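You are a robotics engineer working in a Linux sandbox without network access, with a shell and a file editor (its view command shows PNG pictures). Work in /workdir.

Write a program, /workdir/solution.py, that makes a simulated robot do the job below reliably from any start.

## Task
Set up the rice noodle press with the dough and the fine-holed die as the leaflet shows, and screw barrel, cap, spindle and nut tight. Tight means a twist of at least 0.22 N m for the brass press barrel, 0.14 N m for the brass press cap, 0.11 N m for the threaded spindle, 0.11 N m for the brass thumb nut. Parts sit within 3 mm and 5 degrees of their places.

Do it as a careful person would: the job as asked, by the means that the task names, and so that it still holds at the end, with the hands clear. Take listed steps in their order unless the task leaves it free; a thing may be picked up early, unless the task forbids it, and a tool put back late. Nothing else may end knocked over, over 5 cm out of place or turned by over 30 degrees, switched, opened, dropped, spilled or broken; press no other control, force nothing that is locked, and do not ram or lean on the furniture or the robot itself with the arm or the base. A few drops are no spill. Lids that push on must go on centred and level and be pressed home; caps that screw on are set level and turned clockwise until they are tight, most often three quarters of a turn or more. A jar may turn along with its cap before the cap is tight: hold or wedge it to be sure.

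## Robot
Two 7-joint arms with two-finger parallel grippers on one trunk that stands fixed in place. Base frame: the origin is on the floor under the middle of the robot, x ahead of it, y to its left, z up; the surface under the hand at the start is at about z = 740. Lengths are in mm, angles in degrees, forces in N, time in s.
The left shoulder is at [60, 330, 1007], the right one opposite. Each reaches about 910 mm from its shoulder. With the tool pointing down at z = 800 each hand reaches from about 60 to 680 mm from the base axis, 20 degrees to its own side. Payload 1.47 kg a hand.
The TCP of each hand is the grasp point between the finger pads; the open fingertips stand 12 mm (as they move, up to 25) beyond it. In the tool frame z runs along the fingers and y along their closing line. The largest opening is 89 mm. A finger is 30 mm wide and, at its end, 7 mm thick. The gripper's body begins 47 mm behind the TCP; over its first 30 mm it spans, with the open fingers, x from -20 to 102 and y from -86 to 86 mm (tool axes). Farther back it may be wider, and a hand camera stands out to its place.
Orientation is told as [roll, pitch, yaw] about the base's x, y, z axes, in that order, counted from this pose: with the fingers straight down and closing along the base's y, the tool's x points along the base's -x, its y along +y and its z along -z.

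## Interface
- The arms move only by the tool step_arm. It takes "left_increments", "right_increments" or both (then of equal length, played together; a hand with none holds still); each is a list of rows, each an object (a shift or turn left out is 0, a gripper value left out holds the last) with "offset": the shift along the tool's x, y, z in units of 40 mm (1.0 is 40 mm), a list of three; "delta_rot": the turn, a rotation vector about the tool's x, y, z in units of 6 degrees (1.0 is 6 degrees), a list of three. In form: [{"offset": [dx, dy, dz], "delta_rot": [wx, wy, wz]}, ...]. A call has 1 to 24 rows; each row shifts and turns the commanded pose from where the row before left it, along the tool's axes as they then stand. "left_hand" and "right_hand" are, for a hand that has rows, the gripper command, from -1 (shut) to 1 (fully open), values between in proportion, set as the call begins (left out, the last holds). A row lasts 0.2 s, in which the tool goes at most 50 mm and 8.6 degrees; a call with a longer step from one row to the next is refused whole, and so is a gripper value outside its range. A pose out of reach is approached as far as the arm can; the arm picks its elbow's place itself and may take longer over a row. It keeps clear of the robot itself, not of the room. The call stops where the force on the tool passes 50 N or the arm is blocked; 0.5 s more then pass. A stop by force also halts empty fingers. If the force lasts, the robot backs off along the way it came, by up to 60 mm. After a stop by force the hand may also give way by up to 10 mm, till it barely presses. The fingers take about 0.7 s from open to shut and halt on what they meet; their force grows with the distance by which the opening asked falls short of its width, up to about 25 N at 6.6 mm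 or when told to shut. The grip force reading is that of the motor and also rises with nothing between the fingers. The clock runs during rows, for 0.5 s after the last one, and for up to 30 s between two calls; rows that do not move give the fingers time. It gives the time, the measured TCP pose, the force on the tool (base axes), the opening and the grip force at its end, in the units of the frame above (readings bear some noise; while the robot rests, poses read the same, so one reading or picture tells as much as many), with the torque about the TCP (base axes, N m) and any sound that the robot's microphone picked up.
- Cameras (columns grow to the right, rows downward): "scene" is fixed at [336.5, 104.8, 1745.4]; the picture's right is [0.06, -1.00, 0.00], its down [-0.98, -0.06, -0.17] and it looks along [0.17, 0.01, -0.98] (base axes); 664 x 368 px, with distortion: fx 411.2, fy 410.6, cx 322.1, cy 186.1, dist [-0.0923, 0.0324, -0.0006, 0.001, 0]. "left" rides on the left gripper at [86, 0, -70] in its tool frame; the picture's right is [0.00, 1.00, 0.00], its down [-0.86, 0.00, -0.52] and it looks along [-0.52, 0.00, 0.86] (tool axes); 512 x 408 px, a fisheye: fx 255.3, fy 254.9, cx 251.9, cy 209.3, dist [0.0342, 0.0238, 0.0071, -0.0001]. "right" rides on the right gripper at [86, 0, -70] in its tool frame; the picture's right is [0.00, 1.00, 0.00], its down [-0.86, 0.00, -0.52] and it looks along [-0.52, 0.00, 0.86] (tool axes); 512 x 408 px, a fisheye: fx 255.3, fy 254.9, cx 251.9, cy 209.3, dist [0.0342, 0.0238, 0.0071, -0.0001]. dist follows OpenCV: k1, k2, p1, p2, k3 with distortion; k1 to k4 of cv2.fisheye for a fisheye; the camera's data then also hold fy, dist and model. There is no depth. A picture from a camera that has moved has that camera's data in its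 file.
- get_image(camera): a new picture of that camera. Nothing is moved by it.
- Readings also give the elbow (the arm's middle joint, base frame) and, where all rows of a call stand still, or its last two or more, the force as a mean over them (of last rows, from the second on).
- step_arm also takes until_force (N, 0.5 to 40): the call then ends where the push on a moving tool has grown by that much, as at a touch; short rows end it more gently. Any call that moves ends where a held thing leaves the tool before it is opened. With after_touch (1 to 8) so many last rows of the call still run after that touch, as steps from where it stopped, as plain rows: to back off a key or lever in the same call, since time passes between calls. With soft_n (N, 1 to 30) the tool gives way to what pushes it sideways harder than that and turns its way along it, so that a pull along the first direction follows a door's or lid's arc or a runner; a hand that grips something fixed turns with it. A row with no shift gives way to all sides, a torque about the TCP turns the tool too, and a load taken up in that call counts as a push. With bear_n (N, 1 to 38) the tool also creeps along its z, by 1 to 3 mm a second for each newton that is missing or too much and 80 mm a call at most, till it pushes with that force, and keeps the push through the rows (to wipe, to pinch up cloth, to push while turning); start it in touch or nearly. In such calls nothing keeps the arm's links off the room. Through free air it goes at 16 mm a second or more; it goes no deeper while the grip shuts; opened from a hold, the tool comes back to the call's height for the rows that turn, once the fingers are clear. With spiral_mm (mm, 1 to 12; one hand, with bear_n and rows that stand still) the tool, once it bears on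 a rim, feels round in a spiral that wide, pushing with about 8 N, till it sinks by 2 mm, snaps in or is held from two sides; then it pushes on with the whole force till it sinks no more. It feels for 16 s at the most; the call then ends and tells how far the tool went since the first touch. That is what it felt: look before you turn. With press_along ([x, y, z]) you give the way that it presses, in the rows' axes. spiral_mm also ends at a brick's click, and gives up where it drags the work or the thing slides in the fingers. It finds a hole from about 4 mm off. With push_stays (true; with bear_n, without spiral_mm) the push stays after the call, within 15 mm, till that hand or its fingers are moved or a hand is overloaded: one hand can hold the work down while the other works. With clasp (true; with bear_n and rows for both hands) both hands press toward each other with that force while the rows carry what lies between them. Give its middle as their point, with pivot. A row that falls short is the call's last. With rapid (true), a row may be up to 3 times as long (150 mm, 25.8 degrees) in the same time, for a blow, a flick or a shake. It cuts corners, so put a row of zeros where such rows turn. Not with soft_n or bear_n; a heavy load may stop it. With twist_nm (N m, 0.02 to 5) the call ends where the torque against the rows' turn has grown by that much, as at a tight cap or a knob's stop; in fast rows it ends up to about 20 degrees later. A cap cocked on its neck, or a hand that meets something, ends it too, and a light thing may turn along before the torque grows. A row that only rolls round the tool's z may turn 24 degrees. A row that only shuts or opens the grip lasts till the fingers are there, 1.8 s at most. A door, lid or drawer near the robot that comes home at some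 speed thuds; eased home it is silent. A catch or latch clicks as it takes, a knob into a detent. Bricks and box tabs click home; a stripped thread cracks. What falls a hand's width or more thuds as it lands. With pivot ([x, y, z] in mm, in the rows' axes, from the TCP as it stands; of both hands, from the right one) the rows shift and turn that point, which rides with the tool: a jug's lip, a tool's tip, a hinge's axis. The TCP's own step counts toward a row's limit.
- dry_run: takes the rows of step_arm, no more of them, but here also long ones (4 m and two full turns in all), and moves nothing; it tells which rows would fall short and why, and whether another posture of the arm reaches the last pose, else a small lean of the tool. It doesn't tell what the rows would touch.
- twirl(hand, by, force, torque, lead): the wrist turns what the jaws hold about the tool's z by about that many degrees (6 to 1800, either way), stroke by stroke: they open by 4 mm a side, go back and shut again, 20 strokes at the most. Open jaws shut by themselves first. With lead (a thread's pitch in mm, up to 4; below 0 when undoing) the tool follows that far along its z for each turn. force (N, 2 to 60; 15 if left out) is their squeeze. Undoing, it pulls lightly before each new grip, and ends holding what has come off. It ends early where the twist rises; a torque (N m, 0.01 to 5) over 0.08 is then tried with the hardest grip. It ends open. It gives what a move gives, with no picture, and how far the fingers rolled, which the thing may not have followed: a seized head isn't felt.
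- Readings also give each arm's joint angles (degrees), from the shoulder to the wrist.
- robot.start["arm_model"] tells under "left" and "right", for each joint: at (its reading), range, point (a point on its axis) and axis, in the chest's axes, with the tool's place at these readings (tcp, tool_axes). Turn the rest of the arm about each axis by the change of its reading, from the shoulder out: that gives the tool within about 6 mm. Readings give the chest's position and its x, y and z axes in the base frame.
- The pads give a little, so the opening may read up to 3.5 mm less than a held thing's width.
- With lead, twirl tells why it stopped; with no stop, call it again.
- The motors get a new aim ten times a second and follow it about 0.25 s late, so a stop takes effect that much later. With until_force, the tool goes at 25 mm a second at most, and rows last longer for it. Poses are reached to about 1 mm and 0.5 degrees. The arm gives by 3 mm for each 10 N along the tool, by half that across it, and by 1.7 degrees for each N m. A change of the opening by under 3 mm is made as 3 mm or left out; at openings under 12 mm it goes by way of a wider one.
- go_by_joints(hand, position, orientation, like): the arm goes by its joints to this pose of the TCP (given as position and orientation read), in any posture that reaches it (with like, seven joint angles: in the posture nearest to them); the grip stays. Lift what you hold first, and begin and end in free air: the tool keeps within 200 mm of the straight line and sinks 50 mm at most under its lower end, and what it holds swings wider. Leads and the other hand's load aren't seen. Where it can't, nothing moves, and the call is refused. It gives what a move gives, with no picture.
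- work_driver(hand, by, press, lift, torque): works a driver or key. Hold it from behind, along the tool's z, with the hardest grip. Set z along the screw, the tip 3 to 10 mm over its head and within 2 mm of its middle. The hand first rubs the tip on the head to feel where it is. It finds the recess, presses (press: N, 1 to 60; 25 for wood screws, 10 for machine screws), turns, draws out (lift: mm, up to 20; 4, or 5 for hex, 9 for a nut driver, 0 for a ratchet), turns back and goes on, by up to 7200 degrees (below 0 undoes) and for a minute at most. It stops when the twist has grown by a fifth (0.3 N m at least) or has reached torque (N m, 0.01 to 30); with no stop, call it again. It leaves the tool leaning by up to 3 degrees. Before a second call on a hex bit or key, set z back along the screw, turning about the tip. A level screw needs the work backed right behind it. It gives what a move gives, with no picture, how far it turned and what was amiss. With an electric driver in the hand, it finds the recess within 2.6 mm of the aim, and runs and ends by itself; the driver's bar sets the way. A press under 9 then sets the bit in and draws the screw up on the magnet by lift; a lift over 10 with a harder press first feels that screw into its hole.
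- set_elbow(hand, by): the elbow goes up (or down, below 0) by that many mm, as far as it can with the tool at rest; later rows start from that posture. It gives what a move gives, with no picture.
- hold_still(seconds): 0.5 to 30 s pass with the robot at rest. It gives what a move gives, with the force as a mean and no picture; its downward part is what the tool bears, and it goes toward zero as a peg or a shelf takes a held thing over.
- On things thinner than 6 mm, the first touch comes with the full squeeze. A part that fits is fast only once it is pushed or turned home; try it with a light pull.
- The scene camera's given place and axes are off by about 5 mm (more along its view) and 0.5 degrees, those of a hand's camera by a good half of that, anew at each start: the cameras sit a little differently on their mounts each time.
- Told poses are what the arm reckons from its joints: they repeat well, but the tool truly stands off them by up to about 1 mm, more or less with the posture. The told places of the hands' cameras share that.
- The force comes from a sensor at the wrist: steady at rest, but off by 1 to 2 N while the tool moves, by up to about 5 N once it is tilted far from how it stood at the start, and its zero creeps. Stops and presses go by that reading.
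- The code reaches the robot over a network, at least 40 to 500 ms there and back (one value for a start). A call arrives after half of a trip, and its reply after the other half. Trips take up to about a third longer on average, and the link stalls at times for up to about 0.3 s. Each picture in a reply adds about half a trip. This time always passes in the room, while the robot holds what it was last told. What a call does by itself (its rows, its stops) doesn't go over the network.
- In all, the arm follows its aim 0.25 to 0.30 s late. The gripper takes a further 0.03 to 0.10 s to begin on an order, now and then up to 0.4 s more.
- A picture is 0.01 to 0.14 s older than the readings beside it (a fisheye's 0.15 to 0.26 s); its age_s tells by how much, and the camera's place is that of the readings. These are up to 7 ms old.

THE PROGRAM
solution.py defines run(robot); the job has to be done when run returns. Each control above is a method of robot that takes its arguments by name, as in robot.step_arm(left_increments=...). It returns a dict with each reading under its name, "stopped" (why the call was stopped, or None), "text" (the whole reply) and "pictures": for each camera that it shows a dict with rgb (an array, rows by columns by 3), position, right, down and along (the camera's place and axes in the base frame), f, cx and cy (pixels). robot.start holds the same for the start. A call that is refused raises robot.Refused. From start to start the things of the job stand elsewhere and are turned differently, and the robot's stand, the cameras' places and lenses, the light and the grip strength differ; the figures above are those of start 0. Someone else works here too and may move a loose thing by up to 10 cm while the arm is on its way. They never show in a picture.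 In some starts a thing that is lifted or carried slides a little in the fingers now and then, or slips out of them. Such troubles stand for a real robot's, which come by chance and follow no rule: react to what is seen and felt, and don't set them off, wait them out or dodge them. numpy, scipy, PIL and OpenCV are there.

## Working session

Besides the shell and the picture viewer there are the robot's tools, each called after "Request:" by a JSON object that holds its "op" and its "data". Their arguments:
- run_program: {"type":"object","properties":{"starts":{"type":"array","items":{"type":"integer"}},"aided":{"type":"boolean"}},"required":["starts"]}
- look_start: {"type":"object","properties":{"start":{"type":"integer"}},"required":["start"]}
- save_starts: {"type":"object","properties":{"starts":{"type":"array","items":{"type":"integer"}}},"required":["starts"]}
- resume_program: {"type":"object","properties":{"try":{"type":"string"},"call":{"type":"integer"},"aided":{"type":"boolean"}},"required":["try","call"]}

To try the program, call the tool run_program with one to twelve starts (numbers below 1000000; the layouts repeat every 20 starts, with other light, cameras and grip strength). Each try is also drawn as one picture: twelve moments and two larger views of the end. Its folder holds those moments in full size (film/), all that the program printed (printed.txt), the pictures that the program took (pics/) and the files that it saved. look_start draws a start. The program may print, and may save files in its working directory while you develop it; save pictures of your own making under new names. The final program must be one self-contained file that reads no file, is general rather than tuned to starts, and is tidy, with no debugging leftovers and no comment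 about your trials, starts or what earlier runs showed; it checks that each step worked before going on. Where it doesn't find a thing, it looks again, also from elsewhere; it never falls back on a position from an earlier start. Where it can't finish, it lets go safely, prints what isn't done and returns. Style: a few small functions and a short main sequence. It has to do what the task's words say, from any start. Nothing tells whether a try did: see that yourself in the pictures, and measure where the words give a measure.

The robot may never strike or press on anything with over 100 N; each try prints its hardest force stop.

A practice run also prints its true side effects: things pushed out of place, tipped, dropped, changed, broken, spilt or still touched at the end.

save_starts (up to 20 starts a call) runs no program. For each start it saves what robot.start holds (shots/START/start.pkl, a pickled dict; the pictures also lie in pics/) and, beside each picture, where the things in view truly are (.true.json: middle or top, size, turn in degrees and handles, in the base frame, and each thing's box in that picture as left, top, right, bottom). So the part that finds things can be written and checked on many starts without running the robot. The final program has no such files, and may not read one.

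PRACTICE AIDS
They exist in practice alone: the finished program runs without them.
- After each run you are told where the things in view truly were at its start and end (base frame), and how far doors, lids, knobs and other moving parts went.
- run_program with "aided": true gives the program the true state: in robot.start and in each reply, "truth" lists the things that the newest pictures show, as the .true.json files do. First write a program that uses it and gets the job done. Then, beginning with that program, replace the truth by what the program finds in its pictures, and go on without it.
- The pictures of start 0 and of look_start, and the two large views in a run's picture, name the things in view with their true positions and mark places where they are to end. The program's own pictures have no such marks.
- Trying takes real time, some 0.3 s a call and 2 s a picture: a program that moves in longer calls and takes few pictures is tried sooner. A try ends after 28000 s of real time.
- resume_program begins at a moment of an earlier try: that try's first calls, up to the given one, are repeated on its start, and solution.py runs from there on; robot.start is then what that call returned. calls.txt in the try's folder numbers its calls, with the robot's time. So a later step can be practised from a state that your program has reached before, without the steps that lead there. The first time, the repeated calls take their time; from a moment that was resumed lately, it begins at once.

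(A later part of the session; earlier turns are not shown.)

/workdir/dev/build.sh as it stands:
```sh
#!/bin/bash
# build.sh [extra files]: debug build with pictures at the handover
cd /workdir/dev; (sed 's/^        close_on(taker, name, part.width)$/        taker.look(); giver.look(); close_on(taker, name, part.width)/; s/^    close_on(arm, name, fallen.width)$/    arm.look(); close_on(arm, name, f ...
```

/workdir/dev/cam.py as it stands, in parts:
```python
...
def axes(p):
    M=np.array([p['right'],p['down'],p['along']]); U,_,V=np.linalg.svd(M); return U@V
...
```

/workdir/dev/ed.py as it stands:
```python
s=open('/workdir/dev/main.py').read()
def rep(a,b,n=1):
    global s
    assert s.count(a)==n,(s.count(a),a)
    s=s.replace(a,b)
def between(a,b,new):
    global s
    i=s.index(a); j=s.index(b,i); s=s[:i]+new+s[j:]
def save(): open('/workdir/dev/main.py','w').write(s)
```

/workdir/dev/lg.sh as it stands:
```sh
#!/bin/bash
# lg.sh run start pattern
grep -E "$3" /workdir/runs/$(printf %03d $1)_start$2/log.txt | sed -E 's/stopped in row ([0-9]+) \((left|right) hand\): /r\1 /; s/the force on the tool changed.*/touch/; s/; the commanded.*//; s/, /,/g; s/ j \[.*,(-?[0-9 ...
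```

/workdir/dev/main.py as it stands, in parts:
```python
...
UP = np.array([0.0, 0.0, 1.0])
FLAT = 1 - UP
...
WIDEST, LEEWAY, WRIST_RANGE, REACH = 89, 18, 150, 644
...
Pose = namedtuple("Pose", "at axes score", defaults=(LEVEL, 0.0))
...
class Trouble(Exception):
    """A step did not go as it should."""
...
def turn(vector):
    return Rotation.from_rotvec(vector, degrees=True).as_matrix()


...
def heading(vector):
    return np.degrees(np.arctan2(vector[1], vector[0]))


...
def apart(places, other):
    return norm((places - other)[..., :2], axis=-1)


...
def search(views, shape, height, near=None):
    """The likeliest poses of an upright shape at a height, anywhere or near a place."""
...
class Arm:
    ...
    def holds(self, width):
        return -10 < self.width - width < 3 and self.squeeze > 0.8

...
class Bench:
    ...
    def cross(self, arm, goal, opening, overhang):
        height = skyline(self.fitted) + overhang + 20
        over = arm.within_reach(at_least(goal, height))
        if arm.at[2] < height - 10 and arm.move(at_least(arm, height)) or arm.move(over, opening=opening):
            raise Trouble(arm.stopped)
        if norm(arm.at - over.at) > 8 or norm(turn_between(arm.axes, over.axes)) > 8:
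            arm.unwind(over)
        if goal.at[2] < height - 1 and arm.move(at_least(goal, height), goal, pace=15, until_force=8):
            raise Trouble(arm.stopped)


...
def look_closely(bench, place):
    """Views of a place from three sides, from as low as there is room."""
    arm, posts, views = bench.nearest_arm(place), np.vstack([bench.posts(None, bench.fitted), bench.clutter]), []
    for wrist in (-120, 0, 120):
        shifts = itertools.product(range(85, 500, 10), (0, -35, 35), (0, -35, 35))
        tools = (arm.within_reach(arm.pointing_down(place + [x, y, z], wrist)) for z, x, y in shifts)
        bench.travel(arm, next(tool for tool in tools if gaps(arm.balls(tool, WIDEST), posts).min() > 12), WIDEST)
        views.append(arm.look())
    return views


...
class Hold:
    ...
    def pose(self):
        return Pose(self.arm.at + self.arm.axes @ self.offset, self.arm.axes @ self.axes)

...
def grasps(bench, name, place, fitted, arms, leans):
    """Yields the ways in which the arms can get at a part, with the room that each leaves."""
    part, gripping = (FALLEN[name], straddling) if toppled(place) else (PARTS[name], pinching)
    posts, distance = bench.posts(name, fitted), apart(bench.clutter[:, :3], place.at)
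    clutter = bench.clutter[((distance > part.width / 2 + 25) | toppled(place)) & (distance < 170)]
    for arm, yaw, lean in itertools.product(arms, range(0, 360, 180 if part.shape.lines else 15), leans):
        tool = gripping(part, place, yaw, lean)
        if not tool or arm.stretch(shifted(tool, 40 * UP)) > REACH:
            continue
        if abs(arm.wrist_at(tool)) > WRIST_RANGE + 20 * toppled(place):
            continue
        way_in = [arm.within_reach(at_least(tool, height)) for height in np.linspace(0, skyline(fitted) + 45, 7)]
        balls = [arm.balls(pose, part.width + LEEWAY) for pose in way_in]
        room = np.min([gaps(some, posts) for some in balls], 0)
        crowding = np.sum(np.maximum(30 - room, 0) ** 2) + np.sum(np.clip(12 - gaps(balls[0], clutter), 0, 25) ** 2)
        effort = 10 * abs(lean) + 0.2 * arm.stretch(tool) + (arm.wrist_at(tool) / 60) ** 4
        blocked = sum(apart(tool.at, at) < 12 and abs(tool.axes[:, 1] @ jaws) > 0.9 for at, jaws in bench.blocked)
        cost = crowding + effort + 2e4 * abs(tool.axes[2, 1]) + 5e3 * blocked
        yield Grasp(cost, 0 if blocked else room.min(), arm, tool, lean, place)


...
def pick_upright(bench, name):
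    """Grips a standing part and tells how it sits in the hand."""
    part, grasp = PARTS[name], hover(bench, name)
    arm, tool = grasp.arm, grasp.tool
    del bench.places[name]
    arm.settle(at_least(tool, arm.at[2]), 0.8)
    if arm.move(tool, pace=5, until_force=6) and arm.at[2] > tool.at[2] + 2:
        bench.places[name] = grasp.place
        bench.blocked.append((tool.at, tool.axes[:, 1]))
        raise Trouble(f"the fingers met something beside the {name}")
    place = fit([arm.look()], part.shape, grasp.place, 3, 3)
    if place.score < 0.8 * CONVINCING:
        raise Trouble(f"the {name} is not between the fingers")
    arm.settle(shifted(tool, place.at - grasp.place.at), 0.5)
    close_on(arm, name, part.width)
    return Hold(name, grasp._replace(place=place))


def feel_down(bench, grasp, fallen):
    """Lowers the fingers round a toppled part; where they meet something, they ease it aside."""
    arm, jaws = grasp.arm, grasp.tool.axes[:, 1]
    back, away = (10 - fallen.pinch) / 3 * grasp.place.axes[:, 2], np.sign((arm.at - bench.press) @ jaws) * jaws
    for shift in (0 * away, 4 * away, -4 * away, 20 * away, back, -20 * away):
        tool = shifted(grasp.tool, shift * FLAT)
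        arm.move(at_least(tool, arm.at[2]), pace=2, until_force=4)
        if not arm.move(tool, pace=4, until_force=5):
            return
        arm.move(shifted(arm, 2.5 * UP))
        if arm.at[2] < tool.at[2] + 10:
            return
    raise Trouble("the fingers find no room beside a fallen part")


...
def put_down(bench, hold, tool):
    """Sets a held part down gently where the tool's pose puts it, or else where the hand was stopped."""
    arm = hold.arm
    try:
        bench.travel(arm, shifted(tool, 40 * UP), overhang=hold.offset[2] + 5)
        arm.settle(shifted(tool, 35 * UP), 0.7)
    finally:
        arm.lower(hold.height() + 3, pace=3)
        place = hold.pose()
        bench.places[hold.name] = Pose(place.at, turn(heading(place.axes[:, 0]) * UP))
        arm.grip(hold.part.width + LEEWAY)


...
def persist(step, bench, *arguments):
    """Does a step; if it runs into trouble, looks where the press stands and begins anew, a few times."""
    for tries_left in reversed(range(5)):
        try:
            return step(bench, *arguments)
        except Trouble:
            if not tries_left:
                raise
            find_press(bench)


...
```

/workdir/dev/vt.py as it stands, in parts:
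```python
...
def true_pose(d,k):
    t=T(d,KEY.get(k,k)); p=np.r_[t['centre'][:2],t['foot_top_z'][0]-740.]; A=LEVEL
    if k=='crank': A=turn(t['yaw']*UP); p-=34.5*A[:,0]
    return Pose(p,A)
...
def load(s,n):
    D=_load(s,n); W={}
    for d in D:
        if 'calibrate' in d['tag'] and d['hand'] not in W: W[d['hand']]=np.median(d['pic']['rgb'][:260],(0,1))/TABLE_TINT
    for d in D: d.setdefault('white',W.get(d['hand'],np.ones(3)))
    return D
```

```bash
cd /workdir; dev/lg.sh 27 64 'feel_down' 160 | head -18; dev/lg.sh 27 64 'LOOK.*look_closely' 190 | sed -n '3p;6p';  dev/lg.sh 27 56 'look_closely' 190 | awk '$1>765 && $1<776'
```

```text
150 265.6 barrel:pick>pick_toppled>feel_down>move r [594.4,91.0,838.0] [0.4,-12.1,-51.3] F [-0.1,0.2,0.4] T [-0.01,-0.02,0.0] w 62.2 0.0 j7 -72
151 269.0 barrel:pick>pick_toppled>feel_down>move r [594.4,91.1,797.1] [-0.1,-11.7,-51.1] F [-0.4,-0.5,1.3] T [0.01,0.04,0.0] w 62.2 0.5 j7 -71 !! r14 touch
152 269.9 barrel:pick>pick_toppled>feel_down>move r [594.5,91.1,799.6] [0.1,-11.8,-51.2] F [0.1,-0.4,0.4] T [0.07,0.0,0.01] w 62.2 0.0 j7 -71
153 271.1 barrel:pick>pick_toppled>feel_down>move r [596.9,94.2,799.1] [-0.3,-12.0,-51.6] F [0.3,0.2,0.4] T [-0.01,0.02,-0.01] w 62.2 0.0 j7 -71
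154 272.4 barrel:pick>pick_toppled>feel_down>move r [596.9,94.4,797.1] [-0.5,-12.1,-51.6] F [0.1,0.0,0.8] T [0.02,-0.02,0.0] w 62.2 0.3 j7 -71 !! r3 touch
155 273.4 barrel:pick>pick_toppled>feel_down>move r [596.9,94.1,799.3] [-0.3,-12.1,-51.6] F [-0.1,-0.1,0.2] T [0.03,-0.03,0.0] w 62.2 0.0 j7 -71
156 275.1 barrel:pick>pick_toppled>feel_down>move r [590.1,89.4,799.5] [0.3,-12.2,-51.7] F [0.1,0.0,0.4] T [0.02,-0.01,0.0] w 62.2 0.1 j7 -69
157 276.5 barrel:pick>pick_toppled>feel_down>move r [590.3,89.8,798.1] [0.1,-12.2,-51.7] F [0.1,1.0,0.9] T [-0.1,0.01,-0.02] w 62.2 0.1 j7 -69 !! r3 touch
158 277.4 barrel:pick>pick_toppled>feel_down>move r [590.7,89.2,800.0] [0.3,-12.2,-51.8] F [-0.1,0.2,0.1] T [-0.03,-0.04,0.0] w 62.2 0.0 j7 -69
159 280.2 barrel:pick>pick_toppled>feel_down>move r [603.6,100.1,801.5] [0.0,-11.8,-51.2] F [0.0,-0.1,0.3] T [0.03,-0.01,0.0] w 62.2 0.0 j7 -72 !! r11 touch
160 281.5 barrel:pick>pick_toppled>feel_down>move r [604.3,100.0,796.9] [0.0,-11.8,-51.2] F [0.3,-0.1,0.3] T [0.02,0.02,-0.01] w 62.2 0.0 j7 -72 !! r3 touch
161 282.5 barrel:pick>pick_toppled>feel_down>move r [604.3,100.2,800.6] [0.0,-11.8,-51.2] F [0.2,0.0,0.4] T [0.02,0.0,0.0] w 62.2 0.1 j7 -72
162 285.2 barrel:pick>pick_toppled>feel_down>move r [585.6,102.0,800.7] [-0.4,-12.1,-51.6] F [0.2,-0.1,0.4] T [0.03,0.0,-0.01] w 62.2 0.0 j7 -70
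163 286.7 barrel:pick>pick_toppled>feel_down>move r [585.4,102.3,797.2] [-0.3,-12.1,-51.6] F [0.0,-0.2,1.1] T [0.0,0.04,0.0] w 62.5 0.7 j7 -70 !! r4 touch
164 287.6 barrel:pick>pick_toppled>feel_down>move r [585.6,102.5,799.0] [-0.2,-12.1,-51.6] F [0.2,-0.3,0.1] T [0.04,0.01,0.0] w 62.2 0.1 j7 -70
165 289.6 barrel:pick>pick_toppled>feel_down>move r [582.1,94.6,799.8] [-0.3,-12.0,-51.6] F [0.4,-0.3,0.6] T [0.07,0.03,0.0] w 62.2 0.0 j7 -69 !! r7 touch
166 291.0 barrel:pick>pick_toppled>feel_down>move r [581.8,94.7,800.0] [-0.2,-12.0,-51.6] F [0.4,0.4,0.5] T [-0.01,0.03,-0.02] w 62.2 0.0 j7 -69 !! r3 touch
167 291.9 barrel:pick>pick_toppled>feel_down>move r [582.9,94.4,802.1] [-0.1,-12.0,-51.6] F [0.3,-0.3,0.1] T [0.05,0.02,-0.01] w 62.2 0.1 j7 -69
142 LOOK 34 barrel:pick>find_part>spot_fallen>look_closely ring [506.5 39. ] -90.0 known [506.8 38.4 0. ] TRUE [602.0,81.0,766.0] bottom -4.0 tilt 90 yaw -141.0 rel [-29.4 39. 85.1]
212 LOOK 45 barrel:pick>find_part>spot_fallen>look_closely ring [506.5 39. ] -90.0 known [506.6 38.6 0. ] TRUE [600.0,79.0,766.0] bottom -9.0 tilt 90 yaw -146.0 rel [-38.6 30.1 84.7]
773 1410.7 nut:pick>find_part>spot_fallen>look_closely>travel>park>move r [399.1,-449.9,1089.7] [0.2,0.2,-44.6] F [-0.6,0.0,0.0] T [0.02,-0.09,0.02] w 88.8 0.1 j7 -110
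774 1414.5 nut:pick>find_part>spot_fallen>look_closely>travel>move l [432.0,24.5,1082.5] [0.4,0.0,1.9] F [0.3,0.5,0.0] T [-0.08,0.05,0.04] w 88.8 0.0 j7 -139
775 1422.8 nut:pick>find_part>spot_fallen>look_closely>travel>move l [431.6,23.8,912.9] [-0.3,-0.3,2.1] F [-0.4,1.2,2.3] T [-0.13,-0.13,0.08] w 88.8 0.1 j7 -141 !! r14 touch
```

```bash
cd /workdir; python - <<'E'
import sys; sys.path.insert(0,'/workdir/dev')
from vt import *
for d in load(53,'027'):
    if d['tag'].startswith('crank') and 'hover' in d['tag']: print(d['n'], 'believed', d['loose'].get('crank',[None])[0], 'true', true_pose(d,'crank').at)
E
cat > tmp/e6.py <<'E'
import sys; sys.path.insert(0,'/workdir/dev')
from ed import *
rep('''        place = hold.pose()
        bench.places[hold.name] = Pose(place.at, turn(heading(place.axes[:, 0]) * UP))
''','''        place = hold.pose()
        ground = min(0, hold.part.rest, key=lambda height: abs(height - place.at[2]))
        bench.places[hold.name] = Pose(place.at * FLAT + ground * UP, turn(heading(place.axes[:, 0]) * UP))
''')
rep('pace=2, until_force=4)','pace=2, until_force=12)')
rep('posts).min() > 12), WIDEST)','posts).min() > 22), WIDEST)')
rep('''pace=15, until_force=8):
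            raise Trouble(arm.stopped)''','''pace=15, until_force=8):
            self.blocked.append(goal)
            raise Trouble(arm.stopped)''')
rep('bench.blocked.append((tool.at, tool.axes[:, 1]))','bench.blocked.append(tool)')
rep('''        blocked = sum(apart(tool.at, at) < 12 and abs(tool.axes[:, 1] @ jaws) > 0.9 for at, jaws in bench.blocked)
        cost = crowding + effort + 2e4 * abs(tool.axes[2, 1]) + 5e3 * blocked
''','''        jaws = tool.axes[:, 1]
        blocked = sum(apart(tool.at, was.at) < 12 and abs(jaws @ was.axes[:, 1]) > 0.9 for was in bench.blocked)
        cost = crowding + effort + 2e4 * abs(jaws[2]) + 5e3 * blocked
''')
rep('reversed(range(5))','reversed(range(7))')
save()
E
python tmp/e6.py; awk 'length>120' dev/main.py; dev/build.sh drop3.py; python -c "import solution"; dev/lg.sh 27 57 'dough.*close_on' 150 | sed -E 's/ \[[^]]*\] \[[^]]*\] F/ F/' | awk '$1>300 && $1<330' | cut -c1-140;  dev/lg.sh 27 57 'LOOK.*(dough:pick>pick_toppled|nut:pick>pick_upright|nut:bring)' 200 | cut -d' ' -f1,4,13-; dev/lg.sh 27 50 'LOOK.*nut:pick>(pick_toppled|hand_over)' 200 | cut -d' ' -f1,4,13-
```

```text
599 believed [405.19 -93.87   0.  ] true [402.2  -93.16   0.  ]
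636 believed [ 420.85 -194.02    0.08] true [ 420.6  -194.08    0.  ]
728 believed [ 435.89 -200.28    4.28] true [ 433.62 -200.24    0.  ]
855 believed [ 429.56 -201.59    3.98] true [ 433.62 -200.24    0.  ]
907 believed [ 430.02 -201.      3.78] true [ 433.62 -200.24    0.  ]
325 675.6 dough:pick>pick_toppled>close_on>grip_softly>grip l F [-0.1,0.1,0.2] T [-0.01,-0.05,-0.01] w 35.7 1.6 
326 676.8 dough:pick>pick_toppled>close_on>grip_softly>grip l F [0.2,0.3,0.2] T [-0.05,-0.02,-0.01] w 35.7 1.2 j
327 678.1 dough:pick>pick_toppled>close_on>grip_softly>grip l F [0.0,0.0,0.4] T [0.0,-0.04,-0.01] w 35.7 0.4 j7 
328 679.7 dough:pick>pick_toppled>close_on>grip l F [0.2,-0.5,0.1] T [0.06,0.02,-0.01] w 59.2 0.1 j7 9
324 dough:pick>pick_toppled ] TRUE [524.0,115.0,766.0] bottom -9.0 tilt 106 yaw 49.0 rel [-2.5 0.6 12.3]
392 dough:pick>pick_toppled ] TRUE [525.0,115.0,766.0] bottom -9.0 tilt 106 yaw 50.0 rel [-2.2 -0.4 13.1]
604 nut:pick>pick_upright>hover ] TRUE [379.0,224.0,747.0] bottom 0.0 tilt 0 yaw -85.0 rel [-0.3 -0.1 48.5]
609 nut:pick>pick_upright ] TRUE [379.0,224.0,747.0] bottom 0.0 tilt 0 yaw -85.0 rel [ 1.1 -0.3 24. ]
665 nut:pick>pick_upright>hover ] TRUE [365.0,274.0,747.0] bottom 0.0 tilt 0 yaw -84.0 rel [-3.4 -0.4 50. ]
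686 nut:pick>pick_upright>hover ] TRUE [365.0,274.0,747.0] bottom 0.0 tilt 0 yaw -84.0 rel [ 1.7 -3.3 48.8]
690 nut:pick>pick_upright ] TRUE [365.0,274.0,747.0] bottom 0.0 tilt 0 yaw -84.0 rel [ 0.2 0.1 25.7]
698 nut:bring_to_press>line_up>line_up>look ] TRUE [604.0,-14.0,1034.0] bottom 285.0 tilt 9 yaw 18.0 rel [-0.7 -0.2 26.3]
706 nut:bring_to_press>set_in>look ] TRUE [604.0,-13.0,1009.0] bottom 260.0 tilt 6 yaw 4.0 rel [-0.6 0.2 26.6]
709 nut:bring_to_press>set_in>look ] TRUE [604.0,-13.0,1010.0] bottom 263.0 tilt 0 yaw 6.0 rel [-0.7 0.7 24.6]
713 nut:bring_to_press>set_in>look ] TRUE [603.0,-13.0,1008.0] bottom 261.0 tilt 1 yaw 6.0 rel [-0.9 0.5 26.9]
717 nut:bring_to_press>set_in>look ] TRUE [604.0,-14.0,1008.0] bottom 261.0 tilt 0 yaw 7.0 rel [-0.3 0.5 26.6]
760 nut:pick>pick_upright>hover ] TRUE [365.0,273.0,747.0] bottom 0.0 tilt 0 yaw -80.0 rel [-0.6 0.8 50.5]
766 nut:pick>pick_toppled 0. ] TRUE [565.0,-94.0,753.0] bottom -2.0 tilt 90 yaw -152.0 rel [-13.9 -3.1 25.6]
824 nut:pick>pick_toppled 0. ] TRUE [401.0,-288.0,753.0] bottom 0.0 tilt 90 yaw -34.0 rel [-13.6 -0.4 14.9]
835 nut:pick>hand_over>take_crosswise 0. ] TRUE [381.0,17.0,1092.0] bottom 338.0 tilt 39 yaw -178.0 rel [-0.3 -0.4 31.7]
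837 nut:pick>hand_over>take_crosswise 0. ] TRUE [381.0,17.0,1092.0] bottom 338.0 tilt 39 yaw -178.0 rel [-11.1 -0.5 15.3]
```

```bash
cd /workdir; cat > tmp/d1.py <<'E'
import re,glob,numpy as np
for f in sorted(glob.glob('runs/02[47]*/log.txt')):
    L=[(l.split()[2],*map(float,re.search(r' w ([\d.]+) ([\d.]+)',l).groups())) for l in open(f) if re.match(r'\d+ [\d.]+ dough:',l)]
    first=[];on=False
    for t,w,s in L:
        if 'grip_softly' in t: first.append((w,s)); on=True
        elif on: break
    held=[s for t,w,s in L if ('line_up>line_up' in t or 'set_in' in t) and w<39]
    print(f[5:16],len(first),first[-4:],'held',(min(held),np.median(held),max(held)) if held else '')
E
python tmp/d1.py | sed 's/np.float64//; s/, /,/g'; dev/lg.sh 27 57 'dough.*grip_softly' 200 | sed -E 's/ [lr] \[.* w / w /' | cut -d' ' -f1,4,5,6 | tr '\n' ';'
```

```text
024_start40 3 [(35.9,2.4),(35.9,2.4),(35.9,2.8)] held (2.0,(2.65),3.0)
024_start41 3 [(35.9,3.1),(35.9,2.5),(35.9,2.4)] held (1.5,(2.2),2.4)
024_start42 3 [(36.0,3.0),(36.0,2.4),(36.0,2.5)] held (2.4,(2.8),3.1)
024_start43 3 [(34.1,5.6),(34.1,5.7),(34.1,5.5)] held (2.0,(2.5),3.4)
024_start44 0 [] held 
024_start45 3 [(35.9,2.9),(35.9,2.1),(35.9,2.6)] held (1.9,(2.05),2.4)
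024_start46 3 [(36.0,2.7),(36.0,2.5),(36.0,2.3)] held (2.0,(2.4),2.8)
024_start47 0 [] held 
024_start48 3 [(35.6,1.3),(36.0,2.0),(36.0,1.9)] held (1.8,(2.1),2.7)
024_start49 0 [] held 
024_start51 3 [(36.0,2.0),(36.0,2.2),(36.0,2.3)] held (1.2,(2.2),2.9)
024_start55 3 [(36.0,2.3),(36.0,1.9),(36.0,2.1)] held (1.8,(2.2),3.0)
027_start50 3 [(35.8,2.7),(35.8,2.4),(35.8,2.7)] held (1.9,(2.8499999999999996),3.3)
027_start52 3 [(35.9,1.9),(36.3,2.9),(36.3,2.3)] held (1.4,(2.0),2.8)
027_start53 3 [(35.9,2.5),(35.9,1.9),(35.9,2.4)] held (2.0,(2.3),3.0)
027_start54 3 [(36.0,2.8),(36.0,2.4),(36.0,3.0)] held (2.0,(2.6),2.9)
027_start56 3 [(36.0,2.9),(36.0,2.2),(36.0,2.8)] held (1.9,(2.3),3.0)
027_start57 4 [(36.3,1.6),(35.3,1.8),(34.9,1.5),(34.9,2.0)] held (1.9,(2.2),2.6)
027_start58 3 [(36.1,2.7),(36.1,2.7),(36.1,1.9)] held (2.1,(2.4),2.6)
027_start59 3 [(36.0,2.5),(36.0,1.9),(36.0,2.5)] held (1.8,(2.25),2.5)
027_start61 3 [(35.9,2.8),(35.9,2.4),(35.9,2.7)] held (1.9,(2.4),3.0)
027_start63 3 [(36.1,2.8),(36.1,2.8),(36.1,2.6)] held (2.6,(2.8499999999999996),3.5)
027_start64 0 [] held 
027_start71 3 [(36.0,2.5),(36.0,2.6),(36.0,2.8)] held (1.9,(2.5),3.1)
252 w 36.3 1.6;253 w 35.3 1.8;254 w 34.9 1.5;255 w 34.9 2.0;325 w 35.7 1.6;326 w 35.7 1.2;327 w 35.7 0.4;393 w 35.7 2.3;394 w 35.7 1.6;395 w 35.7 1.0;409 w 36.8 4.7;410 w 36.3 3.4;411 w 36.3 3.6;
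```

```bash
cd /workdir; python - <<'E'
import sys; sys.path.insert(0,'/workdir/dev')
from ed import *
rep('self.squeeze > 0.8','self.squeeze > 0.5')
save()
E
dev/build.sh drop3.py; python -c "import solution"
```

```text
(no output)
```

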